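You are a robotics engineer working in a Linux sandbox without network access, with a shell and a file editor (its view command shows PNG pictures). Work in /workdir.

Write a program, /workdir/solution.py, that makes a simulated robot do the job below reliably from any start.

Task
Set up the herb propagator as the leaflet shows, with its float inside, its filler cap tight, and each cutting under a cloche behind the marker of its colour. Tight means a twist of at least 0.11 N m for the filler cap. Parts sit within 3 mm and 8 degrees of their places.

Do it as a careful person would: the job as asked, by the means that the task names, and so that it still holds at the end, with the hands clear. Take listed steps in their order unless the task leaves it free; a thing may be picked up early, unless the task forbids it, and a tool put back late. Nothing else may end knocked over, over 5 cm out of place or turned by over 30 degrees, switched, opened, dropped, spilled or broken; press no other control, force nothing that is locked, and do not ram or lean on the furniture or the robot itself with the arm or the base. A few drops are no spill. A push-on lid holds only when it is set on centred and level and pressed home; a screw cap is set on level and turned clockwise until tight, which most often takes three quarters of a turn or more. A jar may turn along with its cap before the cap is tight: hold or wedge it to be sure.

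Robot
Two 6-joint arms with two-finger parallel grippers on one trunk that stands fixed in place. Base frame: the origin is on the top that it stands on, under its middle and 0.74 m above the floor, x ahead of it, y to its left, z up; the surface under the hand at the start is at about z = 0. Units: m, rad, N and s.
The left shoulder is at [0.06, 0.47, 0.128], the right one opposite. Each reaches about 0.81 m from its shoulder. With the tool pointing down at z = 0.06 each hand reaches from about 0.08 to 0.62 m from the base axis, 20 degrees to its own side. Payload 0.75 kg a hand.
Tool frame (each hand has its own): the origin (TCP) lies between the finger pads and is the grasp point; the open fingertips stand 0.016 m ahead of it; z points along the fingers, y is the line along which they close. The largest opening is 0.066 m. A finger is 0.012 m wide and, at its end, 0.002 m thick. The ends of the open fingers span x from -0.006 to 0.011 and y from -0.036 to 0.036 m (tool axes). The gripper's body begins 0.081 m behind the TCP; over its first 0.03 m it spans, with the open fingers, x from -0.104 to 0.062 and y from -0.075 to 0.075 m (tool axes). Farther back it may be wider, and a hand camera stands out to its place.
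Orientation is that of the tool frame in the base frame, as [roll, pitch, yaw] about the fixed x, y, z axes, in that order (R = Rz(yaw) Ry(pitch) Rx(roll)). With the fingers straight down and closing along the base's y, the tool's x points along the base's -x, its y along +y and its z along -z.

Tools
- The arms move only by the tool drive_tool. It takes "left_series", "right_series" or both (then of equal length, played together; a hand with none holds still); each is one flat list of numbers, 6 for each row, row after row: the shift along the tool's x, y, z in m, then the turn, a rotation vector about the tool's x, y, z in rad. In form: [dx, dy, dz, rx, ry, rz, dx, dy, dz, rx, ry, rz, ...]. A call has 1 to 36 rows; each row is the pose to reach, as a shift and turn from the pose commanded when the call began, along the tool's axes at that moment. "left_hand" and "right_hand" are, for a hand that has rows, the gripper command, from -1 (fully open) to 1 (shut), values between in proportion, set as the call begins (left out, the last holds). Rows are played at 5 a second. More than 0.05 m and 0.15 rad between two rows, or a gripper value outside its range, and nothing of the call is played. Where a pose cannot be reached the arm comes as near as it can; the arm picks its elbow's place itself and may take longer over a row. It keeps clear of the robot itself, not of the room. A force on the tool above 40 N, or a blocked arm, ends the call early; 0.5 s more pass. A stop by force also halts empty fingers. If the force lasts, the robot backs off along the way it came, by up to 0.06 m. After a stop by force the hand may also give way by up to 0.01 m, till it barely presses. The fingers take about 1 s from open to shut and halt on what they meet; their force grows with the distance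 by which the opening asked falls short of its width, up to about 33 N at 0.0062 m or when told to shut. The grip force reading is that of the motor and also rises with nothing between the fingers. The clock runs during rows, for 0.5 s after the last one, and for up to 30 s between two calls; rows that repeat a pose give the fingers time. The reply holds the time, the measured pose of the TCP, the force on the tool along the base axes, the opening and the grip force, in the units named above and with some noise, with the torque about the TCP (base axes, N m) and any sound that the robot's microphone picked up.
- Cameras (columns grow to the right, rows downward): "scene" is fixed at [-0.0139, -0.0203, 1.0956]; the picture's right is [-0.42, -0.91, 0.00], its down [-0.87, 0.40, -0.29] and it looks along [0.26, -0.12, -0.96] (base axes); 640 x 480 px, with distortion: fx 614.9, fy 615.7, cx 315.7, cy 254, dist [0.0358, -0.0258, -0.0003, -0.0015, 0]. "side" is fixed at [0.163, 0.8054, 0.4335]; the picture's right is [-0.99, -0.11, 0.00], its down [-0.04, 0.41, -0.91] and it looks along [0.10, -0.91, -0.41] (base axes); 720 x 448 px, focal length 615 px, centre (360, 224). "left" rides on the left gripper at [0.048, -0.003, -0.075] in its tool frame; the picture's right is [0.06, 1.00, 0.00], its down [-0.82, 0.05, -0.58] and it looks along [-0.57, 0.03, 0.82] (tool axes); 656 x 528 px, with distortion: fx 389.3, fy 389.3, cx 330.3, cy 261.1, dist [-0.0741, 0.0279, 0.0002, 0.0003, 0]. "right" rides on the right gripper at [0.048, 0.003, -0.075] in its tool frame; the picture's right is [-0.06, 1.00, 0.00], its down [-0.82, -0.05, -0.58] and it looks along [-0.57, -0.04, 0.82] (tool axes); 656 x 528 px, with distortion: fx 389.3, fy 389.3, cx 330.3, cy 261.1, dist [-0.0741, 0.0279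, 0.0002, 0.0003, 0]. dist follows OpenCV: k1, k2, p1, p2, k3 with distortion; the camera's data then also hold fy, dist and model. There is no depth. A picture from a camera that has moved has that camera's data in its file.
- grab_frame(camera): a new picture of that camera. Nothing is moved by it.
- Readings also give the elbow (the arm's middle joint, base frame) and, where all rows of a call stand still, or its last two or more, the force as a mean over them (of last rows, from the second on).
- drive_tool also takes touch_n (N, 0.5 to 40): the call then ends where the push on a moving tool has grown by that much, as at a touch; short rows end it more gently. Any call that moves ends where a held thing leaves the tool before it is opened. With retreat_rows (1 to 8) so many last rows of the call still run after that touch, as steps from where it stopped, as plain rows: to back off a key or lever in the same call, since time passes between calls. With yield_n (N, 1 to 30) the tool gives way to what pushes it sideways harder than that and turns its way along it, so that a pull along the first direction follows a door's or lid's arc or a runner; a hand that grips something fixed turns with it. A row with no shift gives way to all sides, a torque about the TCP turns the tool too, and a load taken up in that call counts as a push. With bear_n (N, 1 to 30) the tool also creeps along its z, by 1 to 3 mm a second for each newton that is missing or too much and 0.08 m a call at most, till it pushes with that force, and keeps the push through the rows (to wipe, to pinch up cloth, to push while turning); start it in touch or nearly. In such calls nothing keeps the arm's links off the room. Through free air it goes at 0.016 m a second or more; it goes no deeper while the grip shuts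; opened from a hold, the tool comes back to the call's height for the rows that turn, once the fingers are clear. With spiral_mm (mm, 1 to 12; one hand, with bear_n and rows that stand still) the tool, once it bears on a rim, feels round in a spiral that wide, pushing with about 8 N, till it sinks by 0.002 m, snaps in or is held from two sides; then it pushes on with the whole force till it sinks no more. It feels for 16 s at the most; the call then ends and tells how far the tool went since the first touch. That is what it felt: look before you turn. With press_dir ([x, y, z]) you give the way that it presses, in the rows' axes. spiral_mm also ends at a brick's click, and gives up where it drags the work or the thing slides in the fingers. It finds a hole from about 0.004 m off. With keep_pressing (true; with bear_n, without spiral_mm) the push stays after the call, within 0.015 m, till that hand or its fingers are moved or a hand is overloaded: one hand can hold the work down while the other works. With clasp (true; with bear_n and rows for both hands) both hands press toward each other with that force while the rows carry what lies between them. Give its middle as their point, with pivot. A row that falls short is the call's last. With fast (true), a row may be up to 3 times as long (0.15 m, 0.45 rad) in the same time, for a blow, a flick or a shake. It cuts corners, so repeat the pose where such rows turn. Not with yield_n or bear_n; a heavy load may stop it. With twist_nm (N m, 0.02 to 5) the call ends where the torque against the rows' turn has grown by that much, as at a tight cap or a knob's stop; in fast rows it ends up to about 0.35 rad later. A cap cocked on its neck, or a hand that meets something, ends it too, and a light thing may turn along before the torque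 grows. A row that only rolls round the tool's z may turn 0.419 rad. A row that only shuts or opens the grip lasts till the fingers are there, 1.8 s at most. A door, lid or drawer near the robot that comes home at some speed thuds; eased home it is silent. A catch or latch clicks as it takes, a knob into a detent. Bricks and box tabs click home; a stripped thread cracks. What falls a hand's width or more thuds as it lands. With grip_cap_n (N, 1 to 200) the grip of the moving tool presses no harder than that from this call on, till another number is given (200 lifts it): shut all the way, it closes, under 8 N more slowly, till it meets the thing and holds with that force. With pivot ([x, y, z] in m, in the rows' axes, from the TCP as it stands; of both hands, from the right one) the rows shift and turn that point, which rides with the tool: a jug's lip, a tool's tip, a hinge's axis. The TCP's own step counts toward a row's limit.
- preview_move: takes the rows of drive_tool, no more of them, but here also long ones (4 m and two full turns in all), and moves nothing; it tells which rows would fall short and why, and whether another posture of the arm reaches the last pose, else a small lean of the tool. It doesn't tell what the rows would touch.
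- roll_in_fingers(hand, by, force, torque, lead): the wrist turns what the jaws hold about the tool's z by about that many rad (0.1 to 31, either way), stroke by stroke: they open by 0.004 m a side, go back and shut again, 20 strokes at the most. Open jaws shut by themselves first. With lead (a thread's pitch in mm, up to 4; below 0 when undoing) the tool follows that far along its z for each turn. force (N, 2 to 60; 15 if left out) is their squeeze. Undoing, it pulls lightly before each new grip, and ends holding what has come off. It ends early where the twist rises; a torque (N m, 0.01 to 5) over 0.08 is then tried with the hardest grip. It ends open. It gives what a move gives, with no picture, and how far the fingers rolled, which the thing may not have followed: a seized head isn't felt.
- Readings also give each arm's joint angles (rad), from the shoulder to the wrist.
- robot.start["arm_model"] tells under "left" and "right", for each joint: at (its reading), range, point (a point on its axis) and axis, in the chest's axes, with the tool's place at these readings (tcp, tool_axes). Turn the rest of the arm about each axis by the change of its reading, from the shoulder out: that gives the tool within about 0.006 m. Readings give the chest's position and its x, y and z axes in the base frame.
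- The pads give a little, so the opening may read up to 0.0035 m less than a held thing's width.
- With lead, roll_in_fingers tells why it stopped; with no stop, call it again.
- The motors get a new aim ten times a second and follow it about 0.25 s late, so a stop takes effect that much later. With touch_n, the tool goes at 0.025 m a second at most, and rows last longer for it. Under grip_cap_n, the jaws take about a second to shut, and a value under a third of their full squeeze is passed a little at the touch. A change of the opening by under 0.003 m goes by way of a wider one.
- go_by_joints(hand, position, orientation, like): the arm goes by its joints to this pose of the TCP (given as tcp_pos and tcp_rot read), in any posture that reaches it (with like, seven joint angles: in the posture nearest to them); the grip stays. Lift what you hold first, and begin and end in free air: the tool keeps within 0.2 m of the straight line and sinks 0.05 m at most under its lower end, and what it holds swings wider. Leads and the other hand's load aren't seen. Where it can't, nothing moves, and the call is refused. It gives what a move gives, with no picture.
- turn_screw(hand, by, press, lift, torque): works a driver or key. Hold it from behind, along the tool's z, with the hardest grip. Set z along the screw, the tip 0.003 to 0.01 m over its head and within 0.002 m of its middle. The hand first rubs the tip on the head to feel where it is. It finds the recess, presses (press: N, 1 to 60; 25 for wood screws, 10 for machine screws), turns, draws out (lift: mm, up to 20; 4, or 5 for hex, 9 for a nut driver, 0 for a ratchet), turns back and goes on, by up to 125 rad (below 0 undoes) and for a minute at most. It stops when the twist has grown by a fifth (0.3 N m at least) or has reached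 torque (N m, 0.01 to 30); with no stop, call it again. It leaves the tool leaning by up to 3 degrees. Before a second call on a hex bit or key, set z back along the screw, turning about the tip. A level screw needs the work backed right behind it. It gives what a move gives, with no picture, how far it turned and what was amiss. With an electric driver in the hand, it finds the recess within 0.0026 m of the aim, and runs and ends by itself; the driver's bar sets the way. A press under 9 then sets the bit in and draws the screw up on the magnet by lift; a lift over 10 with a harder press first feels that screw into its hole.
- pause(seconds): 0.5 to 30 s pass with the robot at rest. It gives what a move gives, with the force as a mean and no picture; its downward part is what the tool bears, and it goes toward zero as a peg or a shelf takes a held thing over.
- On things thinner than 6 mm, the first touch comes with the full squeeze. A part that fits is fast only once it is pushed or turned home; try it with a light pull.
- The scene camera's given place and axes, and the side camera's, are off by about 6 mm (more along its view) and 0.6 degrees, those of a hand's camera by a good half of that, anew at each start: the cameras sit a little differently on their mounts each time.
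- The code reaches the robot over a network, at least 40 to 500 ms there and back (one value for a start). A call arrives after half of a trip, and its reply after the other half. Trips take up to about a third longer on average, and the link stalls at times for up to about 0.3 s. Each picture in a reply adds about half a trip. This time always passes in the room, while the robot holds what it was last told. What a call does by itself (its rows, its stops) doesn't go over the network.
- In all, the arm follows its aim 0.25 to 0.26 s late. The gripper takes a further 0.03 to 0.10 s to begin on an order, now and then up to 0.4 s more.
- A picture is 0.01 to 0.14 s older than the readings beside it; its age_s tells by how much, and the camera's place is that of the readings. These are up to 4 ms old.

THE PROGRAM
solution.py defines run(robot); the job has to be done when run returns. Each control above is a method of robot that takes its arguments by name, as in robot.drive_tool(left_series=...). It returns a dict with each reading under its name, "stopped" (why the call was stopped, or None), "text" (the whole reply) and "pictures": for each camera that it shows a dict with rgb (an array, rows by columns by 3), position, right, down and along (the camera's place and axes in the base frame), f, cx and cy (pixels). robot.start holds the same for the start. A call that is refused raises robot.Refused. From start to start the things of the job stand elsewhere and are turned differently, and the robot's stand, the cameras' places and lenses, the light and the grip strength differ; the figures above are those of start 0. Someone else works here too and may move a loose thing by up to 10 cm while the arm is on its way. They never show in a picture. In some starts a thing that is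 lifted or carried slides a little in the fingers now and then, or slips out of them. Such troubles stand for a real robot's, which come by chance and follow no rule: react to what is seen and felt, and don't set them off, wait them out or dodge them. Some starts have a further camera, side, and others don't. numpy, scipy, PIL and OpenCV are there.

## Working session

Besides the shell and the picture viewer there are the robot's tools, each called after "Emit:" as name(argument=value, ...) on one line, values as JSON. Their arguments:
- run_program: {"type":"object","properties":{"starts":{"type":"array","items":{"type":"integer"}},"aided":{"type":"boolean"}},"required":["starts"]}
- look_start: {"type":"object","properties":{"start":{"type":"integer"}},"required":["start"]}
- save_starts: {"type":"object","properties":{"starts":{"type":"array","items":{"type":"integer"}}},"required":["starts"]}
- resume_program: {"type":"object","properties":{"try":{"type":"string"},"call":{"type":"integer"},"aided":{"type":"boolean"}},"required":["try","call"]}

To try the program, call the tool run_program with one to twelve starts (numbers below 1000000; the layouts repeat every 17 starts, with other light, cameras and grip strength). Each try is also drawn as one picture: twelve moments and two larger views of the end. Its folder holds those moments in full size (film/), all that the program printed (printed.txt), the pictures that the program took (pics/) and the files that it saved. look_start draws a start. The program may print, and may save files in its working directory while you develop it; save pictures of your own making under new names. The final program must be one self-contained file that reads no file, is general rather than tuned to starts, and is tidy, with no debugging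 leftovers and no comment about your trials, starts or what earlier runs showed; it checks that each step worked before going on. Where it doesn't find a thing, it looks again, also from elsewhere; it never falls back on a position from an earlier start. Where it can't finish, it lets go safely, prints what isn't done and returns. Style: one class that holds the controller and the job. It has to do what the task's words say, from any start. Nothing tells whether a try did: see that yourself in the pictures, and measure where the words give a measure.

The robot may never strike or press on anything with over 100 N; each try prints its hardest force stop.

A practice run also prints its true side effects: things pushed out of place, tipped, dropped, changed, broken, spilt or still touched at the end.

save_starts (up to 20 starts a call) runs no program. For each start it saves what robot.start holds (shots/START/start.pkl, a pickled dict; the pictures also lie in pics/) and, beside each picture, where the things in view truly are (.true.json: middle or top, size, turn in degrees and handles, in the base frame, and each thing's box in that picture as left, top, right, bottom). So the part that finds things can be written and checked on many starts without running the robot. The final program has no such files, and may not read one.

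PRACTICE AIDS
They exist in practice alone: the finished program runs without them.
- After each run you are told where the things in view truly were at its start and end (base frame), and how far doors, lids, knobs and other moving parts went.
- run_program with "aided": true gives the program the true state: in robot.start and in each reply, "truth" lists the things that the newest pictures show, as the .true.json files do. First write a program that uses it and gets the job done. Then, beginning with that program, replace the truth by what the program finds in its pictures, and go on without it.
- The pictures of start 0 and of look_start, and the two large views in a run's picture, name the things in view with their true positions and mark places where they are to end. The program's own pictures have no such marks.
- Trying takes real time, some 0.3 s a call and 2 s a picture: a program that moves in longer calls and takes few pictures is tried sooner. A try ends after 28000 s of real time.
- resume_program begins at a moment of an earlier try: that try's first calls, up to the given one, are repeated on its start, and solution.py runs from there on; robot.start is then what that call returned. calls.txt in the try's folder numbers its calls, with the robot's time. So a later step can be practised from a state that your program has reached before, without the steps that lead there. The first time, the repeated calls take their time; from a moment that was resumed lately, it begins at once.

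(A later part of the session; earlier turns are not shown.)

View /workdir/tmp/m.png

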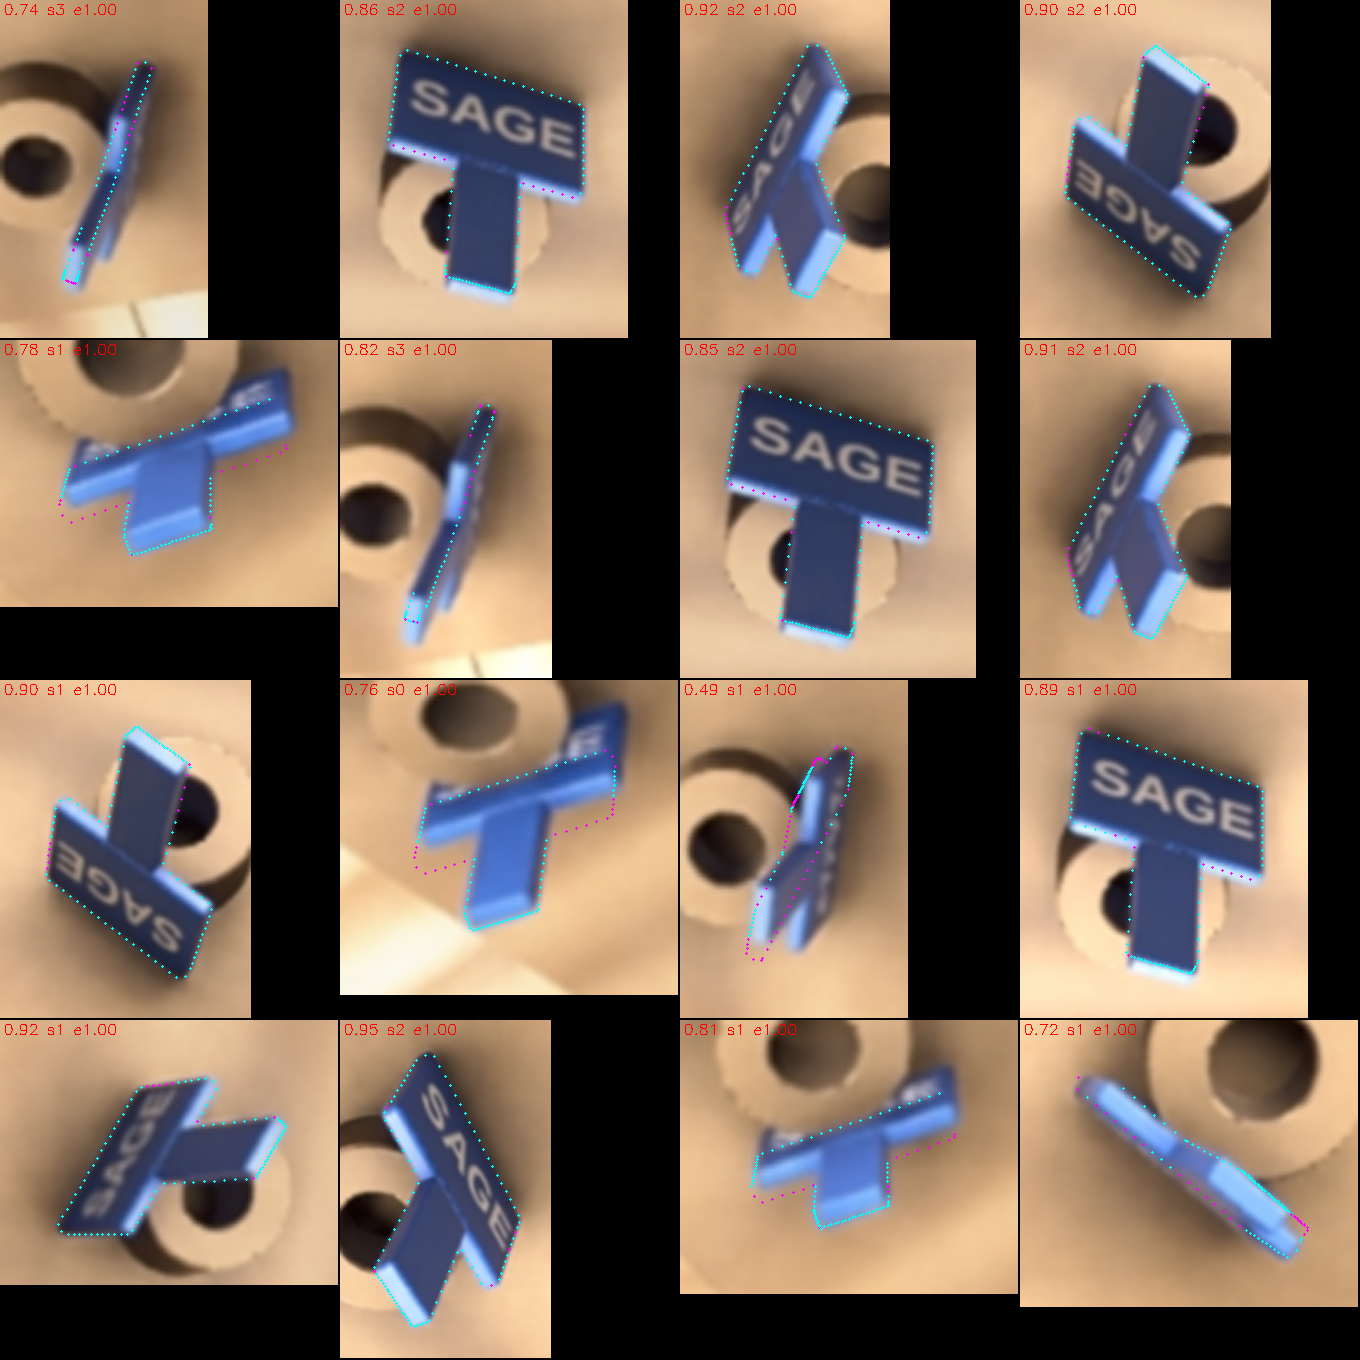

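```bash
cd /workdir; cmp solution.py tmp/prog_054.py && echo same; wc -l src/*.py solution.py; diff -r src tmp/src_bak_054; cat build.sh
```

```text
same
   276 src/a_geometry.py
   196 src/b_models.py
   372 src/c_vision.py
    79 src/d_reach.py
   286 src/e_filter.py
   185 src/f_motion.py
   163 src/g_plan.py
   440 src/h_job.py
  1997 solution.py
  3994 total
diff -r src/b_models.py tmp/src_bak_054/b_models.py
136c136
<              *[resting(tilt, 4, 0.25, RARE, "x") for tilt in (-50, -130, -160)]]
---
>              *[resting(tilt, 4, 0.25, RARE, "x") for tilt in (-50, -130)]]
diff -r src/g_plan.py tmp/src_bak_054/g_plan.py
163a164
> 
#!/bin/bash
cd /workdir && cat src/?_*.py > dev/prog.py
```

```bash
cd /workdir; cat src/h_job.py
```

```text
    # ------------------------------------------------------------ handling

    def advance(self, arm, goal):
        """Feels its way to a pose in short steps; gives the distance that is left where it is held up."""
        way = goal[:3, 3] - self.where(arm)[:3, 3]
        left, way, stalls = norm(way), unit(way), 0
        while left > 0.7 * MM and stalls < 2:
            stride = min(left, 4.5 * MM)
            self.step(arm, shift(*way * (stride - left)) @ goal)
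            gain = left - way @ (goal[:3, 3] - self.where(arm)[:3, 3])
            left, stalls = left - gain, stalls + 1 if gain < 0.3 * stride else 0
            if arm.force[2] > FIRM_TOUCH:
                break
        return left

    def withdraw(self, arm, way):
        """Moves the hand along a way, in short steps at first, so that nothing jams or is dragged along.

        A load that catches is eased back and led a little away from what stands beside it.
        """
        start, short = self.where(arm), np.multiply((3, 7, 11, 15) if arm.load else (3, 8), MM)
        for length in (*short[short < norm(way)], norm(way)):
            self.step(arm, shift(*length * unit(way)) @ start)
            if arm.load and arm.force[2] < -FIRM_TOUCH:
                away = self.where(arm.load)[:3, 3] - self.obstacles(arm)
                start = shift(*5 * MM * unit(ramp(norm(away, axis=1), 0.04, 0) @ away[:, :2])) @ start
                self.step(arm, shift(*(length - 4 * MM) * unit(way)) @ start)

    @contextlib.contextmanager
    def trying(self, tool):
        """Notes the stance if the work in it fails, so that the next plan prefers another."""
        self.failed_stances.append(tool)
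        yield
        self.failed_stances.pop()

    def close_in(self, arm, thing, hold):
        """Brings the open fingers round a thing, checking on the way that it is still there.

        Round something thin, they may come down on the table early.
        """
        def before(distance):
            return self.where(thing) @ hold.pose @ shift(z=-distance)

        self.park(self.other(arm))
        middle, axis = self.middle(thing), self.where(thing)[:3, 2]
        self.travel(arm, self.joints_for(arm, before(LOOK_BACK)), hold.grip.width + FINGER_PLAY)
        self.ensure_reach(arm, before(-2 * MM), shift(z=0.03) @ before(0))
        for _ in range(2):
            self.look(arm.camera, thing)
            thing.confirmed &= angle_between(axis, self.where(thing)[:3, 2]) < 20 * DEG
            if not thing.confirmed or norm(self.middle(thing) - middle) > 8 * MM:
                raise RuntimeError(f"the {thing.name} isn't where it was")
            arm.engaged = True
            self.settle(arm, before(0.024), MM)
        deeper = 2 * MM if hold.grip.bite < 2 else 0
        if self.advance(arm, before(-deeper)) > (8 if hold.grip.bite < 3 else 3) * MM:
            thing.confirmed = False
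            raise RuntimeError(f"the fingers met something on their way to the {thing.name}")

    def fetch(self, arm, thing, hold):
        self.close_in(arm, thing, hold)
        self.set_fingers(arm, 0, grip_cap_n=SQUEEZE.get(thing.kind, 18))
        arm.grasp = arm.opening
        if not -4 * MM < arm.grasp - hold.grip.width < 3 * MM:
            self.set_fingers(arm, max(hold.grip.width, arm.grasp) + FINGER_PLAY)
            thing.confirmed = False
            raise RuntimeError(f"the fingers closed to {arm.grasp / MM:.1f} mm on the {thing.name}")
        lift, held = self.lift_of(thing), invert(self.where(arm)) @ self.where(thing)
        pinch = carry(held @ hold.pose, (FINGERTIP - hold.grip.bite) * MM * Z)
        squared = from_twist(np.r_[pinch * (1, 0, 1), np.cross(held[:3, :3] @ hold.pose[:3, 1], Y)])
        self.assume(thing, arm, squared @ shift(*-pinch) @ held, MM, 0.025)
        arm.load, thing.hold, thing.carried, thing.misses = thing, hold, True, 0
        self.withdraw(arm, lift * Z)
        arm.engaged = False
        self.watch_load(arm)

    def watch_load(self, arm):
        """Gives a view of how the load sits in the fingers; if it has swung there, the carry needs a new plan."""
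        thing, axis = arm.load, arm.load.pose[:3, 2]
        view = self.look(arm.camera, thing)
        thing.misses = 0 if view.shows(thing) else thing.misses + 1
        if angle_between(axis, thing.pose[:3, 2]) > 12 * DEG:
            raise RuntimeError(f"the {thing.name} has swung in the fingers")
        return view

    def deliver(self, arm, support, goal):
        """Lowers the load to a pose, which goes with its support's, and lets go of it if it has got there."""
        thing, seat = arm.load, invert(self.where(support)) @ goal

        def above(height):
            return shift(z=height) @ self.where(support) @ seat @ invert(thing.pose)

        def centre(height, tolerance):
            view = self.watch_load(arm)
            if support is self.tray:
                self.track(view, support)
                support.confirmed |= view.shows(support)
            if support and not support.confirmed:
                raise RuntimeError(f"the {support.name} isn't where it was")
            arm.engaged = True
            self.settle(arm, above(height), tolerance)

        self.park(self.other(arm))
        self.travel(arm, self.joints_for(arm, above(thing.halts[0] + HOVER)))
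        self.ensure_reach(arm, above(-2 * MM))
        for _ in range(2):
            centre(thing.halts[0], 0.8 * MM)
        for halt in thing.halts[1:]:
            if support and self.advance(arm, above(halt + MM)) < 2 * MM:
                centre(halt, 0.5 * MM)
        left = self.advance(arm, above(-1.5 * MM))
        if thing.kind != "cutting":
            self.loosen(thing, 0.5 * MM, min(0.05, MM / thing.shape.radius))
            self.look(arm.camera, thing)
        if support and (left > thing.drop + 2 * MM or angle_between(self.where(thing)[:3, 2], Z) > 7 * DEG):
            self.loosen(thing, 2 * MM, 0.05)
            raise RuntimeError(f"the {thing.name} doesn't go into its place")
        self.hand_over(thing, support)
        self.loosen(thing, 1.5 * MM, min(0.05, 2 * MM / thing.shape.radius))
        self.let_go(arm)

    def let_go(self, arm):
        """Opens the fingers, taking the pressure off first so that they drag nothing along."""
        if arm.force[2] > FIRM_TOUCH / 2:
            self.drive(arm, [arm.joints - joint_loads(arm.joints)[0]])
        raised, wide = self.joints_for(arm, shift(z=5 * MM) @ self.where(arm)), arm.opening + 2 * FINGER_PLAY
        roomy = self.clearance(arm, raised, wide, self.obstacles(arm)) > 3 * MM
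        arm.load.hold = arm.load = None
        self.set_fingers(arm, wide if roomy else wide - FINGER_PLAY)
        self.back_off(arm)

    def back_off(self, arm):
        """Draws the hand straight back, or its load up. What it has touched may have shifted the deck a little."""
        arm.engaged = False
        self.loosen(self.deck, [0.4 * MM, 0.4 * MM, 0], [0, 0, 0.004])
        way = (arm.load.halts[0] + HOVER) * Z if arm.load else -LOOK_BACK * self.where(arm)[:3, 2]
        for share in (1, 0.5):
            if joint_room(self.joints_for(arm, shift(*share * way) @ self.where(arm))) > 0:
                self.withdraw(arm, share * way)
                break

    def misfit(self, thing):
        """How far a part is from its seat, as a share of what is allowed. The deck is in if it lies low and level."""
        support, seats = self.seats(thing)
        pose, shares = self.relative(support, thing)[0], []
        for seat, _ in seats:
            off = carry(pose, thing.shape.middle) - carry(seat, thing.shape.middle)
            off[2] -= np.clip(off[2], -2.5 * MM, MM)
            tilt = angle_between(pose[:3, 2], Z)
            turned = tilt if thing.round else norm(between(seat, pose)[3:])
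            if thing is self.deck:
                off, turned = off * (0.3, 0.3, 2), max(turned, 5 * tilt)
            shares.append(max(norm(off) / (3 * MM), turned / (8 * DEG)))
        return min(shares)

    def verify(self, thing, arm, spare=0.0):
        """Measures a part in its seat, from further sides while there is doubt.

        Nothing centres a cloche, so it has to leave a share of what is allowed to `spare`. A marker's
        socket lets it lean nearly as far as is allowed and no farther, so it only has to be in there.
        A cutting that sits askew shows it best from straight above.
        """
        allowed = {"cloche": 1 - spare, "marker": 1.6}.get(thing.kind, 1)
        thing.installed, thing.judged = False, True
        self.hand_over(thing, self.seats(thing)[0])
        sightings = self.look(arm.camera, thing).shows(thing)
        for slant in np.array([0 if thing.kind == "cutting" else 35, 35, 35]) * DEG:
            if sightings >= 2 and not allowed - 0.3 < self.misfit(thing) < allowed + 1:
                break
            sightings += self.inspect(self.middle(thing), 0.13 + thing.shape.radius, arm, thing, slant).shows(thing)
        if not sightings:
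            self.account_for(thing)
        elif self.misfit(thing) > allowed:
            raise RuntimeError(f"the {thing.name} doesn't sit right")
        thing.installed = True
        if thing is self.deck:
            self.hand_over(self.deck, None)
            self.assume(self.trough, self.deck, shift(z=-DECK_TOP), 0.5 * MM, 0.003)

    def account_for(self, thing):
        """Searches all over for a part that doesn't show in its seat; if it is nowhere else, it is in there."""
        support = self.seats(thing)[0]
        pose = self.relative(support, thing)[0]
        self.lose(thing)
        self.survey([thing])
        if thing.found:
            raise RuntimeError(f"the {thing.name} isn't where it was put")
        print(f"The {thing.name} was put in its place, but the pictures don't confirm it.")
        self.assume(thing, support, pose, MM, 0.01)
        thing.found = thing.confirmed = True

    def lose(self, thing):
        self.hand_over(thing, None)
        thing.found = thing.confirmed = thing.judged = thing.installed = False

    def note_fall(self, thing):
        """A part that slipped out over its seat is looked for there first."""
        support, seats = self.seats(thing)
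        fallen = self.relative(support, thing)[0]
        self.lose(thing)
        for seat, _ in seats[::-1]:
            if norm((fallen - seat)[:2, 3]) < 0.015:
                self.assume(thing, support, seat, 3 * MM, min(0.1, 3 * MM / thing.shape.radius))
                thing.found = True

    def clear_hands(self):
        """After a mishap: sees what is still held and draws the hands away."""
        self.relax()
        for arm in self.arms:
            if self.has_dropped(arm):
                self.note_fall(arm.load)
                arm.load.hold = arm.load = None
            if arm.engaged:
                self.back_off(arm)

    # ------------------------------------------------------------ the job

    def nearest_arm(self, point):
        return min(self.arms, key=lambda arm: norm(point - shoulder(arm.side)))

    def survey(self, needed):
        """Looks about until the needed things, and all that are in doubt, have been seen twice alike."""
        lost = [self.middle(thing)[:2] for thing in needed if not thing.confirmed and self.prepared]
        places, tries = [*lost, None, *lost * 3, *SEARCH_SPOTS, None], []
        while True:
            doubtful = [thing for thing in self.things if thing.found and not thing.confirmed
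                        and thing.kind != "leaflet" and tries.count(id(thing)) < 12]
            if doubtful:
                thing = min(doubtful, key=lambda thing: (thing is not self.trough, -self.middle(thing)[1]))
                tries.append(id(thing))
                point = self.middle(thing)
                self.inspect(point, 0.2 + thing.shape.radius, self.nearest_arm(point), thing)
                if tries.count(id(thing)) % 4 == 0 and not thing.confirmed and not thing.installed:
                    self.lose(thing)
            elif all(thing.found for thing in needed) or not places:
                return
            elif (place := places.pop(0)) is None:
                self.park(*self.arms)
                self.look(self.scene)
            else:
                slant = (20 + self.prepared * (len(self.vantages) % 3) * 10) * DEG
                self.inspect(np.r_[place, 0.02], 0.34, self.nearest_arm(np.r_[place, 0]), None, slant)

    def study(self, arm, thing, count):
        """Looks at a large part from several sides, which pins down both the part and the arm's errors."""
        if not arm.gauged:
            self.covariance[arm.slot, arm.slot] += np.diag(JOINT_DOUBT ** 2) / 4
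        for number in range(count):
            self.inspect(self.middle(thing), 0.26, arm, thing, (15 + number % 2 * 15) * DEG)
        arm.gauged = True

    def note_board(self, board):
        """Finds a board from the parts that stand as they were packed, and enters its holders as obstacles."""
        packed, seen = np.transpose([(complex(x, y) * MM, complex(*self.where(thing)[:2, 3]))
                                     for kind, x, y in board.packed for thing in self.all_of(kind)])
        guesses = []
        for i, j in itertools.combinations(range(len(seen)), 2):
            yaw = np.angle(seen[j] - seen[i]) - np.angle(packed[j] - packed[i])
            origins = seen - packed * np.exp(1j * yaw)
            votes = ramp(np.abs(origins - origins[i]), 0.025, 0).sum()
            guesses.append((votes, shift(origins[i].real, origins[i].imag) @ turn("z", yaw)))
        pose = max(guesses, key=first_of)[1]
        self.fixtures.append((board.holders, pose))
        self.boards = np.vstack([self.boards, carry(pose, board.ground.skin)])
        return pose

    def prepare(self):
        self.survey(self.things)
        for thing in (self.trough, self.deck):
            if not thing.found:
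                raise RuntimeError(f"the {thing.name} isn't to be seen")
        arm = self.nearest_arm(self.middle(self.deck))
        self.study(arm, self.deck, 3)
        self.study(arm, self.trough, 2)
        if not self.trough.confirmed or self.trough.well_votes < WELL_VOTES / 2:
            raise RuntimeError("the trough's well doesn't show")
        tray, _ = map(self.note_board, BOARDS)
        self.assume(self.tray, None, tray, 2 * MM, [0.003, 0.003, 0.015])
        for marker, slot in itertools.product(self.all_of("marker"), tray @ SLOTS):
            if marker.found and norm((marker.pose - slot)[:2, 3]) < 0.015 and marker.pose[2, 2] > 0.9:
                self.assume(marker, None, slot, [2.5 * MM, 2.5 * MM, MM], 0.04)
        self.prepared = self.trough.installed = True

    def face_markers(self):
        """A marker's outline doesn't tell its front, so it is taken to face as it was packed or set in."""
        for marker in self.all_of("marker"):
            stand = self.where(self.deck if marker.carried else self.tray)
            if not marker.holder and marker.pose[:3, 1] @ stand[:3, 1] < -0.5:
                self.assume(marker, None, marker.pose @ turn("z", np.pi), 2 * MM, 0.03)

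    def install(self, waiting):
        """Carries one of the waiting parts to its place, or to where it can be gripped better."""
        waiting = [thing for thing in waiting if thing.hold] or waiting
        self.survey([self.trough, self.deck, *waiting])
        found = [thing for thing in waiting if thing.found]
        if not found:
            raise RuntimeError(f"the {waiting[0].name} isn't to be seen")
        self.face_markers()
        for thing in found:
            if not thing.hold and not thing.judged and self.misfit(thing) < 2:
                self.verify(thing, self.nearest_arm(self.middle(thing)), SPARE)
                return
        plan = self.plan(self.foremost(found))
        arm, thing = plan.arm, plan.thing
        if not arm.gauged:
            self.study(arm, self.deck, 4)
        if not thing.hold:
            with self.trying(self.where(thing) @ plan.hold.pose):
                self.fetch(arm, thing, plan.hold)
        with self.trying(plan.goal @ invert(thing.pose)):
            self.deliver(arm, plan.support, plan.goal)
        if plan.final:
            thing.placings += 1
            self.verify(thing, arm, SPARE * max(5 - thing.placings, 0))
        else:
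            thing.confirmed = False

    def roll_range(self, arm):
        """How far the last joint lets the hand roll freely round the cap, against and with the clock."""
        obstacles, ends = self.obstacles(arm, [self.cap, self.deck]), []
        for notch in np.outer([0.2, -0.2], arm.side * ROLL):
            joints = arm.joints
            for _ in range(8):
                further = joints + notch
                if joint_room(further) > 0.05 and self.clearance(arm, further, arm.opening, obstacles) > 0.01:
                    joints = further
            ends.append(joints[5])
        return ends

    def screw(self, arm, hold, angle):
        """Turns the cap stroke by stroke, centred and bearing down; tells whether the twist stopped it twice."""
        cap, goal, stops = self.cap, self.cap_turned + angle, 0
        start, end = self.roll_range(arm)[::1 if angle > 0 else -1]
        for _ in range(20):
            self.drive(arm, [arm.command + (start - arm.command[5]) * ROLL])
            self.look(arm.camera, cap)
            tool = self.where(cap) @ hold.pose
            self.settle(arm, tool @ turn("z", between(tool, self.where(arm))[5]))
            self.set_fingers(arm, 0, grip_cap_n=26)
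            self.step(arm, shift(z=-1.5 * MM) @ self.where(arm))
            before = arm.joints
            sunk = shift(z=arm.side * (end - start) * CAP_LEAD) @ self.where(arm)
            stroke = self.joints_for(arm, sunk) - before + (end - start) * ROLL
            slowly = list(np.linspace(arm.command, arm.command + stroke, ROWS + 1)[1:])
            reason = self.play(arm, slowly, twist_nm=CAP_TWIST if angle > 0 else 3 * CAP_TWIST)
            turned = arm.side * (before[5] - arm.joints[5])
            self.set_fingers(arm, hold.grip.width + FINGER_PLAY)
            self.cap_turned += turned
            cap.pose[2, 3] = np.clip(cap.pose[2, 3] - turned * CAP_LEAD, CAP_TIGHT, CAP_LOOSE)
            self.loosen(cap, [0, 0, MM], 0.01)
            for body in (self.deck, self.trough):
                self.loosen(body, [MM, MM, 0], [0, 0, 0.01])
            if reason and "torque" not in reason:
                raise RuntimeError(f"the stroke on the cap was cut short ({reason.split(';')[0]})")
            stops = stops + 1 if reason else 0
            if stops == 2 or (goal - self.cap_turned) * angle <= 0:
                break
        return stops == 2

    def tighten(self):
        """Screws the cap down till the twist rises. If it doesn't come down, it is undone and set on anew."""
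        cap = self.cap
        self.survey([self.deck])
        stances = [stance for stance in self.stances(cap, self.where(cap), 0).values() if stance.hold.key[1] == 0]
        if not stances:
            raise RuntimeError("no hand can turn the cap")
        stance = min(stances, key=lambda stance: stance.cost - 0.5 * stance.arm.gauged)
        arm = stance.arm
        if not arm.gauged:
            self.study(arm, self.deck, 4)
        self.hand_over(self.trough, None)
        with self.trying(self.where(cap) @ stance.hold.pose):
            self.close_in(arm, cap, stance.hold)
            stopped = self.screw(arm, stance.hold, 6 * np.pi)
        self.back_off(arm)
        self.loosen(self.deck, MM, 0.01)
        self.verify(self.deck, arm)
        for _ in range(2):
            self.inspect(self.middle(cap), 0.15, arm, cap, 45 * DEG)
        if cap.pose[2, 3] > (CAP_LOOSE + CAP_TIGHT) / 2:
            self.close_in(arm, cap, stance.hold)
            self.screw(arm, stance.hold, -self.cap_turned - 1)
            self.cap_turned, cap.installed = 0.0, False
            raise RuntimeError("the cap doesn't come down on its thread")
        if not stopped:
            raise RuntimeError("the cap isn't tight yet")
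        self.cap_tight = True

    def check_over(self):
        """Measures once more the parts that later work could have disturbed."""
        for thing in self.all_of("cloche") + self.all_of("marker"):
            arm = self.nearest_arm(self.middle(self.deck))
            self.loosen(thing, [MM, MM, 0.3 * MM], 0.01)
            view = self.inspect(self.middle(thing), 0.13 + thing.shape.radius, arm, thing, 30 * DEG)
            if not view.shows(thing) or self.misfit(thing) > 0.8:
                self.verify(thing, arm, SPARE)
        self.checked = True

    def undone(self):
        """What is still to do, in the leaflet's order, as pairs of a description and a step."""
        steps = [] if self.prepared else [("find the parts", self.prepare)]
        for kind in ORDER:
            waiting = [thing for thing in self.all_of(kind) if not thing.installed]
            steps += [(f"put the {thing.name} in", functools.partial(self.install, waiting)) for thing in waiting]
            if kind == "cap" and not self.cap_tight:
                steps.append(("tighten the cap", self.tighten))
        return steps if self.checked else steps + [("check it all over", self.check_over)]

    def stand_down(self, arm):
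        """Sets down what the hand still holds on whatever is under it, and takes the hand away."""
        with contextlib.suppress(RuntimeError, self.robot.Refused):
            if arm.load:
                self.advance(arm, shift(z=-self.where(arm)[2, 3]) @ self.where(arm))
        with contextlib.suppress(RuntimeError, self.robot.Refused):
            if arm.load:
                self.let_go(arm)
            elif arm.engaged:
                self.back_off(arm)
            self.park(arm)

    def work(self):
        for arm in self.arms:
            self.command_anew(arm, arm.home)
        effort = collections.Counter()
        while (steps := self.undone()) and effort[len(steps)] < PATIENCE:
            looks = len(self.vantages)
            try:
                self.clear_hands()
                steps[0][1]()
            except (RuntimeError, ValueError, ArithmeticError, cv2.error, self.robot.Refused) as trouble:
                print(f"Setback: {trouble}.")
            effort[len(steps)] += 1 + (len(self.vantages) - looks) / 3
        for arm in self.arms:
            self.stand_down(arm)
        print(f"Not done: {', '.join(text for text, _ in steps)}." if steps else "The propagator is set up.")


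def run(robot):
    Gardener(robot).work()
```

```bash
cd /workdir; cat src/g_plan.py; cat src/b_models.py
```

```text
    # ------------------------------------------------------------ planning

    def seats(self, thing):
        """What a part is to sit on, and its poses there, each with a cost."""
        if thing.kind == "float":
            return self.trough, [(shift(*np.r_[WELL, 5.5] * MM), 0)]
        if thing.kind == "deck":
            return self.trough, [(shift(z=DECK_TOP), 0)]
        if thing.kind == "cap":
            return self.deck, [(shift(*np.multiply(NECK, MM), height), 0) for height in (CAP_LOOSE, CAP_TIGHT)]
        if thing.kind == "marker":
            seat = shift(STATIONS[thing.colour] * MM, MARKER_ROW * MM)
            return self.deck, [(seat, 0), (seat @ turn("z", np.pi), 8)]
        taken = [other.pose[0, 3] for other in self.all_of(thing.kind) if other.installed and other is not thing]
        free = [x * MM for colour, x in STATIONS.items()
                if thing.colour in (None, colour) and all(abs(x * MM - other) > 0.03 for other in taken)]
        depth = {"pot": 36.3, "cutting": 14, "cloche": 0}[thing.kind]
        return self.deck, [(shift(x, POT_ROW * MM, -depth * MM), 0) for x in free]

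    def stances(self, thing, pose, rise):
        """The cheapest stance for each arm and kind of hold in which a thing at a pose is held and lifted."""
        built = [other for other in self.things if other.installed and other is not thing]
        loose = self.obstacles(self.arms[0], [thing, *built, *self.arms])
        firm = np.vstack([carry(pose, thing.shape.skin)] + [carry(self.where(one), one.shape.skin) for one in built])
        local, obstacles = carry(invert(pose), firm), []
        for grip_ in thing.grips:
            away = norm(local - np.array(grip_.at) * MM, axis=1)
            touchable = (away < grip_.width / 2 + 0.012) | ((away < 0.06) & (local[:, 2] < grip_.floor * MM))
            obstacles.append(np.vstack([loose, firm[~touchable]]))
        floor, options = carry(pose, thing.shape.skin)[:, 2].min(), []
        for hold, arm in itertools.product(holds_of(thing, pose), self.arms):
            tool = pose @ hold.pose
            postures = [self.joints_for(arm, tool)]
            least, slope = 0.02 if hold.grace else 0.06, abs(tool[2, 1])
            lowest = carry(tool, FINGER[0].hull)[:, 2].min() - slope * (hold.grip.width + FINGER_PLAY) / 2
            if joint_room(postures[0]) < least or lowest < floor - 3 * MM * hold.grace:
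                continue
            postures += [self.joints_for(arm, tool @ shift(z=-LOOK_BACK)), self.joints_for(arm, shift(z=rise) @ tool)]
            room = min(map(joint_room, postures))
            if room >= least:
                failures = sum(kinship(tool, old) for old in self.failed_stances)
                cost = (hold.cost / 2 + 0.8 * angle_between(tool[:3, 2], -Z) ** 2 + ramp(room, 0.35, 0.06)
                        + slope ** 2 + 0.03 * abs(postures[0][5]) + 1.5 * failures)
                options.append(Record(cost=cost, arm=arm, hold=hold, pose=pose, postures=postures))
        best = {}
        for option in sorted(options, key=cost_of):
            key = option.arm.name, *option.hold.key
            if key in best and best[key].cost <= option.cost:
                continue
            gap = min(self.clearance(option.arm, joints, option.hold.grip.width + FINGER_PLAY, obstacles[key[1]])
                      for joints in option.postures[:2])
            option.cost += 2.5 * ramp(gap, 0.02, MM) ** 2
            if gap > (-3 * MM if option.hold.grace else MM):
                best[key] = min(option, best.get(key, option), key=cost_of)
        return best

    @staticmethod
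    def carries(thing, picks, places, support, extra, final=True):
        """The ways to take a thing in one of some stances and to put it down in one of the others."""
        for key in picks.keys() & places.keys():
            pick, place = picks[key], places[key]
            if place.hold.grip.final or not final:
                yield Record(cost=pick.cost + place.cost + extra, thing=thing, arm=pick.arm, hold=pick.hold,
                             goal=place.pose @ turn("z", place.hold.bearing - pick.hold.bearing),
                             support=support, final=final)

    def picks(self, thing):
        if thing.hold:
            key = thing.holder.name, thing.hold.key[0], "held", 0
            return {key: Record(cost=0.0, arm=thing.holder, hold=Record(bearing=0.0))}
        return self.stances(thing, self.where(thing), self.lift_of(thing))

    def stopovers(self, thing):
        """Supports and poses where a part can wait for a new grip, the handiest first.

        These are open places on the bare table and, for a marker, first the others' empty sockets
        and the tray's empty slots.
        """
        if thing.kind == "marker":
            fellows = [other for other in self.all_of("marker") if other is not thing]
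            yield self.deck, [self.where(self.deck) @ seat for other in fellows if not other.installed
                              for seat, _ in self.seats(other)[1]]
            yield self.tray, [slot @ turn("z", yaw) for slot in self.where(self.tray) @ SLOTS for yaw in (0, np.pi)
                              if all(norm((slot - self.where(other))[:3, 3]) > 0.03 for other in fellows)]
        others = self.obstacles(self.arms[0], [thing, *self.arms])
        spots = np.array(list(itertools.product(np.arange(0.08, 0.58, 0.02), np.arange(-0.56, 0.57, 0.02))))
        room = cKDTree(others[others[:, 2] < 0.15, :2]).query(spots)[0]
        usable = (room > thing.shape.radius + 0.02) & (cKDTree(self.boards[:, :2]).query(spots)[0] > 0.055)
        reach, away = norm(np.abs(spots) - shoulder(1)[:2], axis=1), norm(spots - self.middle(thing)[:2], axis=1)
        merit = 6 * np.minimum(room, 0.13) - 2 * np.abs(reach - 0.35) - 0.5 * away
        while usable.any():
            spot = spots[np.argmax(np.where(usable, merit, -np.inf))]
            usable &= norm(spots - spot, axis=1) > 0.12
            yield None, [shift(*spot, -rest.height) @ turn("z", yaw * DEG) @ rest.pose
                         for rest in thing.rests if rest.steady for yaw in rest.yaws[::2]]

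    def foremost(self, things):
        """Those of some like parts that should go next.

        One that has been handled may be in the way of the others. The marker with the farthest
        socket may have to change hands in a nearer one.
        """
        things = [thing for thing in things if thing.carried] or things
        if things[0].kind != "marker":
            return things
        base = carry(invert(self.where(self.deck)), shoulder(self.nearest_arm(self.middle(self.tray)).side))
        return [max(things, key=lambda marker: abs(STATIONS[marker.colour] * MM - base[0]))]

    def best_carry(self, things, aside=False):
        """The best next carry for one of the things, or None.

        It leads into the seat or, failing that or where the thing is only to go `aside`, to a stopover.
        From there the thing can go on to its seat, or to a handier stopover.
        """
        plans, known, ends = [], {}, []
        for thing in things:
            support, seats = self.seats(thing)
            if thing.name not in known:
                known[thing.name] = [(self.stances(thing, self.where(support) @ seat, thing.halts[0] + HOVER), cost)
                                     for seat, cost in seats[:1 if thing.round else 2]]
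            picks = self.picks(thing)
            ends.append((thing, picks))
            for places, cost in [] if aside else known[thing.name]:
                plans += self.carries(thing, picks, places, support, cost + (thing.misses if thing.hold else 0))
        for thing, picks in ends:
            least, goals = min(map(cost_of, picks.values()), default=np.inf), list(known[thing.name])
            for count, (stand, poses) in enumerate(self.stopovers(thing)):
                if min(map(cost_of, plans), default=np.inf) <= least + 4 + count / 2:
                    break
                for pose in poses:
                    midway = self.stances(thing, pose, 0.03)
                    onward = [carry_.cost + 1.5 for places, cost in goals
                              for carry_ in self.carries(thing, midway, places, support, cost)]
                    if onward:
                        goals.append((midway, min(onward)))
                        plans += self.carries(thing, picks, midway, stand, min(onward), final=False)
        return min(plans, key=cost_of, default=None)

    def make_room(self, thing):
        """If loose parts hem one in, a carry for the nearest of them: aside, unless its own turn has come."""
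        def gap(other):
            return norm(self.middle(other) - self.middle(thing)) - other.shape.radius

        near = [other for other in sorted(self.things, key=gap)
                if other is not thing and other.found and other.grips and not other.installed and gap(other) < 0.08]
        for other in near:
            other.found = False
        hemmed_in = near and not thing.hold and self.best_carry([thing])
        for other in near:
            other.found = True
        plans = (self.best_carry([other], aside=other.kind != thing.kind) for other in near if hemmed_in)
        return next(filter(None, plans), None)

    def plan(self, things):
        if plan := self.best_carry(things) or self.make_room(things[0]):
            return plan
        for thing in things:
            thing.confirmed, thing.judged = bool(thing.hold), False
        raise RuntimeError(f"no hand can bring the {things[0].name} to its place")

    @staticmethod
    def lift_of(thing):
        return max(0.03, thing.halts[0] + 5 * MM if thing.holder else 0)
# ---------------------------------------------------------------- the kit, the hand and the room

STATIONS = {"red": -75, "blue": 0, "yellow": 75}
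POT_ROW, MARKER_ROW, NECK, WELL = 19, -40, (-37.5, -34), (37.5, -30)
SLOTS = [shift(x * MM, 0, 8 * MM) for x in STATIONS.values()]
DECK_TOP = 0.068
CAP_LOOSE, CAP_TIGHT, CAP_LEAD = 14.5 * MM, 9.5 * MM, 2.5 * MM / (2 * np.pi)
CAP_TWIST = 0.14
RARE = 0.2


def grip(at, width, bite, top, floor, closing=None, cost=0.0, leans=range(-130, 131, 10), final=True, across=1):
    """A place to pinch a part.

    The point `at` lies `bite` behind the fingertips and `across` along the tool's x. A leaning hand
    holds higher, up to `top`, to keep its tips above `floor`. `closing` is the bearing of the line
    along which the fingers close, or None where the part is round. A grip that isn't `final` serves
    only to shift the part.
    """
    return Record(at=at, width=width * MM, bite=bite, top=top, floor=floor, closing=closing, cost=cost,
                  leans=leans, final=final, across=across)


def resting(tilt, height=4, wobble=0.03, rarity=0.0, axis="y", yaws=range(0, 360, 15), steady=False):
    """A way that a part may lie: tipped by so many degrees, its lowest point at a height over the table."""
    return Record(pose=turn(axis, tilt * DEG), height=height * MM, wobble=wobble, rarity=rarity, yaws=yaws,
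                  steady=steady)


def part(kind, solids, paints, rests, grips=(), colour=None, round_=True, halts=(), drop=3, flaw=0.25, crisp=0.45):
    """A part, with its origin under its middle.

    `paints` weighs the colours by which it is found, the first being the main one. `halts` are the
    heights over its seat at which it is centred, just before it enters something, and from `drop`
    over its seat it slides home by itself. `flaw` is how far its edges may seem off, and `crisp`
    the share of them that a good fit finds at the least.
    """
    shape = shape_of(solids)
    for rest in rests:
        centred = rest.pose @ shift(*-shape.middle)
        rest.pose = shift(z=rest.height - carry(centred, shape.skin)[:, 2].min()) @ centred
        if round_ and abs(centred[2, 2]) > 0.999:
            rest.yaws = [0]
    box = block(*np.c_[shape.skin.min(0), shape.skin.max(0)] / MM, "", 50)
    return Record(kind=kind, name=f"{colour} {kind}" if colour else kind, colour=colour, shape=shape, box=box,
                  paints=paints, rests=rests, grips=grips, round=round_, bulky=shape.radius > 0.1,
                  halts=np.multiply(halts, MM), drop=drop * MM, flaw=flaw * MM, crisp=crisp)


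def walls(inset, zs, paint, pitch):
    """A band along the outline that the trough and the deck share."""
    x0, x1, y0, y1 = 113 + inset, 118 - inset, 54 + inset, 59 - inset
    spans = [((-x0, x0), (y0, y1)), ((-x0, x0), (-y1, -y0)), ((x0, x1), (-y0, y0)), ((-x1, -x0), (-y0, y0))]
    return [block(xs, ys, zs, paint, pitch) for xs, ys in spans]


def make_trough():
    """The glazed walls mirror the table, so only the rim's own contour and the well count as edges."""
    solids = [*walls(0.3, (59, 61), "rim", 5), *walls(0.35, (2, 59), "soft", 8),
              block((-115, 115), (-56, 56), (3, 5), "green", 99),
              lathe([(18.2, 27.3), (16.5, 27.3)], "soft", 9, WELL),
              lathe([(16.5, 27.3), (15.2, 27.3)], "rim", 2, WELL)]
    return part("trough", solids, {"green": 1}, [resting(0, 2, 0.001)], round_=False, flaw=0.5, crisp=0.55)


def make_deck():
    """Its flanks are bright or dark as the light falls, so their edges don't count."""
    bores = [(x, POT_ROW, 21) for x in STATIONS.values()] + [(*WELL, 5.9)]
    solids = [block((-118, 118), (-59, 59), (-0.01, 0), "white", 6, bores), *walls(0, (-6, -0.02), "flank", 20),
              lathe([(11, 0), (11, 20), (7.9, 20)], "white", 3, NECK),
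              lathe([(7.9, 20), (0, 20)], "plain", 9, NECK)]
    solids += [block((x - 9.6, x + 9.6), (MARKER_ROW - 5.6, MARKER_ROW + 5.6), (0, 15.8), colour)
               for colour, x in STATIONS.items()]
    grips = [grip((0, MARKER_ROW, 10), 11.2, 7, 13, 2, 90),
             grip((0, MARKER_ROW, 10), 19.2, 7, 13, 2, 0, cost=0.6),
             grip((*NECK, 12), 22, 9, 16, 2, 42, cost=0.9)]
    return part("deck", solids, {"white": 0.6, "red": 0.2, "yellow": 0.2}, [resting(0, 18, 0.08)], grips,
                round_=False, halts=[29], flaw=0.15, crisp=0.7)


def make_float():
    solids = [lathe([(3.95, 18), (3.95, 79), (0, 79)], "orange", 2),
              lathe([(0, 18), (13.9, 18)], "bright"), lathe([(0, 0), (13.9, 0), (13.9, 17.9)], "wood")]
    grips = [grip((0, 0, 72), 8, 8, 75, 60), grip((0, 0, 64), 8, 2.5, 66, 58, cost=1)]
    rests = [resting(0, 6, steady=True), resting(97, 4, 0.1, 0.15, steady=True),
             *[resting(tilt, 8, 0.15, RARE) for tilt in (30, 50, 70)]]
    return part("float", solids, {"orange": 1}, rests, grips, halts=[28], drop=10)


def make_cap():
    solids = [lathe([(0, 0.5), (15.05, 0.5), (15.05, 13.2), (0, 13.2)], "black", 2.5)]
    return part("cap", solids, {"black": 1}, [resting(0, 6, steady=True), resting(90, rarity=0.15)],
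                [grip((0, 0, 9), 30, 6, 12, 2.5)], halts=[13])


def make_pot():
    solids = [lathe([(0, 0.3), (16, 0.3), (20.5, 36.3), (24.5, 36.3), (24.5, 47.6), (0, 47.6)], "black")]
    grips = [grip((0, 0, 43.5), 49, 6, 45.5, 37), grip((0, 0, 42), 49, 9, 45.5, 35, cost=0.1)]
    rests = [resting(0, steady=True), resting(77, 4, 0.04, steady=True), resting(180, rarity=0.1)]
    return part("pot", solids, {"black": 1}, rests, grips, halts=[41], drop=14)


def make_cutting(colour):
    """Its second shape, `potted`, is what shows of it over its pot's rim."""
    collar, top = (lathe([(0, z), (19.4, z), (19.4, 35.6), (0, 35.6)], colour) for z in (14.4, 24.8))
    stem = lathe([(0, 0), (1.8, 0), (1.8, 14.4)], "leaf")
    leaves = lathe([(4, 35.6), (5, 46), (14, 55), (13, 66), (0, 74)], "leaf")
    grips = [grip((0, 0, 31.5), 39, 5, 33.5, 25.5), grip((0, 0, 20), 39, 4, 20, 10, final=False)]
    rests = [resting(0, 10, 0.05), resting(100, 2, 0.12, steady=True),
             *[resting(tilt, 4, 0.1, 0.15) for tilt in (38, 140)]]
    cutting = part("cutting", [collar, stem, leaves], {colour: 0.75, "leaf": 0.25}, rests, grips, colour,
                   halts=[30, 14], drop=6)
    cutting.potted = shape_of([top, leaves])
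    return cutting


def make_cloche():
    """It is carried by its knob; lying, it may also be taken by its body to be stood up."""
    solids = [lathe([(28.8, 0), (28.8, 58.5), (26.6, 66), (16, 72.5), (0, 72.5)], "glass", 4),
              lathe([(7.85, 72.5), (7.85, 85.3), (0, 85.3)], "white")]
    grips = [grip((0, 0, 81), 16, 6, 84, 74.5, leans=range(-60, 61, 10)),
             grip((0, 0, 42), 57.5, 7, 42, 0, cost=1, leans=(-110, -90, -70, -50, 50, 70, 90, 110), final=False)]
    rests = [resting(0, 6, 0.02, steady=True), resting(90, 4, 0.06, 0.1, steady=True)]
    return part("cloche", solids, {"glass": 0.85, "white": 0.15}, rests, grips, halts=[67, 2.5])


def make_marker(colour):
    """Lying flat, it is pinched by its edges with one corner of the fingertips, or drawn clear by its stem."""
    solids = [block((-18.85, 18.85), (-1.6, 1.6), (28.3, 51.3), colour, 2),
              block((-6.1, 6.1), (-1.6, 1.6), (1, 28.3), colour, 3),
              block((-6.1, 6.1), (-1.6, 1.6), (0, 1), colour, 0.6)]
    grips = [grip((0, 0, 44), 4, 9, 46, 28, 90), grip((0, 0, 43), 38, 8, 46, 28, 0, cost=0.3),
             *[grip((0, 0, 42), 38, 1.7, 42, 28, 0, cost=1.5, across=across) for across in (-0.7, 7)],
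             grip((0, 0, 15), 12.2, 1.7, 15, 0, 0, cost=1.5, leans=(-110, -90, -70, 70, 90, 110), final=False)]
    rests = [resting(0, 8), resting(-90, 4, 0.08, 0.1, "x", steady=True), resting(72, 4, 0.15, RARE),
             *[resting(tilt, 4, 0.25, RARE, "x") for tilt in (-50, -130, -160)]]
    return part("marker", solids, {colour: 1}, rests, grips, colour, round_=False, halts=[21], drop=8)


def make_tray():
    """Of the tray, only the slots in which the markers were packed stand out."""
    layers = (9.6, 5.6, 23, "soft"), (9, 5, 23.02, "bright"), (6.6, 2.6, 23.04, "plain")
    solids = [block((x - length, x + length), (-width, width), (z - 0.01, z), paint, 1)
              for x in STATIONS.values() for length, width, z, paint in layers]
    return part("tray", solids, {}, [], round_=False, crisp=0.8)


def make_leaflet():
    sheet = [(x + back, y, z) for back in (0, 3) for y in (-210, 210) for x, z in ((0, 2), (148, 258))]
    return part("leaflet", [wedge(sheet, "paper", 12)], {"paper": 1.2}, [resting(0, 2, 0.01, yaws=(-15, 0, 15))],
                round_=False, flaw=4, crisp=0.6)


def make_kit():
    kit = [make_leaflet(), make_trough(), make_deck(), make_float()]
    kit += [make(colour) for make in (make_cutting, make_marker) for colour in STATIONS]
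    return kit + [make() for make in (make_pot, make_cloche) for _ in STATIONS] + [make_cap()]


def finger_solids(half_opening, sign, paint="black"):
    tip = [(-16, 3.9, -25), (-1.7, 0, 15.3), (-20, 20, -25), (-1.7, 2.7, 15.3),
           (19, 3.9, -25), (8, 0, 15.3), (16.3, 20, -25), (8, 2.7, 15.3)]
    root = [(-28, 4, -75), (-24, 3.9, -25), (-28, 28, -75), (-24, 24, -25),
            (30, 4, -75), (26, 3.9, -25), (30, 28, -75), (26, 26, -25)]
    return [wedge([(x, sign * (y + half_opening / MM), z) for x, y, z in corners], colour, pitch)
            for corners, colour, pitch in ((tip, paint, 2), (root, "blind", 12))]


FINGER = finger_solids(0, 1)
HAND_BODY = [block((-36, 32), (-78, 78), (-98, -73), "blind", 15),
             block((30, 64), (-14, 14), (-93, -71), "blind", 15),
             block((-108, -30), (-27, 27), (-138, -98), "blind", 15),
             block((-38, 34), (-40, 40), (-230, -98), "blind", 15)]
HAND = shape_of(HAND_BODY)
HAND_CORNERS = np.vstack([solid.hull for solid in HAND_BODY])
LINK = shape_of([block((-35, 35), (-40, 40), (-300, 20), "blind", 20)])
ROBOT_FEET = [shape_of([lathe([(110, 0), (110, 22), (65, 22), (65, 165), (0, 165)], "blind", 12, (60, y)),
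                        block((-125, 0), (y - 55, y + 55), (0, 70), "blind", 20)]) for y in (470, -470)]
MAST = shape_of([lathe([(52, 0), (52, 30), (35, 80), (0, 80)], "blind", 10),
                 wedge([(x + back, y, z) for x in (-25, 25) for y in (-25, 25)
                        for back, z in ((0, 60), (-150, 500))], "blind", 15)])
SILL = shape_of([block((660, 700), (-800, 800), (60, 130), "paper", 25),
                 block((720, 730), (-800, 800), (0, 500), "paper", 100)])
FIXTURES = ROBOT_FEET + [MAST, SILL]
BOARDS = [
    Record(ground=block((-135, 135), (-50, 230), (0, 8), "", 25),
           packed=[("marker", x, 0) for x in (-75, 0, 75)] + [("cutting", x, 90) for x in (-80, 0, 80)],
           holders=shape_of([lathe([(15, 8), (15, 24), (0, 24)], "", 4, (x, 90)) for x in (-80, 0, 80)]
                            + [block((x - 10, x + 10), (-6, 6), (8, 24), "blind", 4) for x in (-75, 0, 75)])),
    Record(ground=block((-135, 135), (-215, 65), (0, 8), "", 25),
           packed=[("deck", 0, 0), ("float", -85, -175), ("cap", -85, -115),
                   ("cloche", 80, -185), ("cloche", -11, -146), ("cloche", 76, -97)],
           holders=shape_of([lathe([(18.5, 8), (18.5, 16), (15.5, 16)], "", 4, (-85, -175))]
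                            + [block((x - 5, x + 5), (-49, 49), (8, 24), "", 4) for x in (-40, 40)]))]
```

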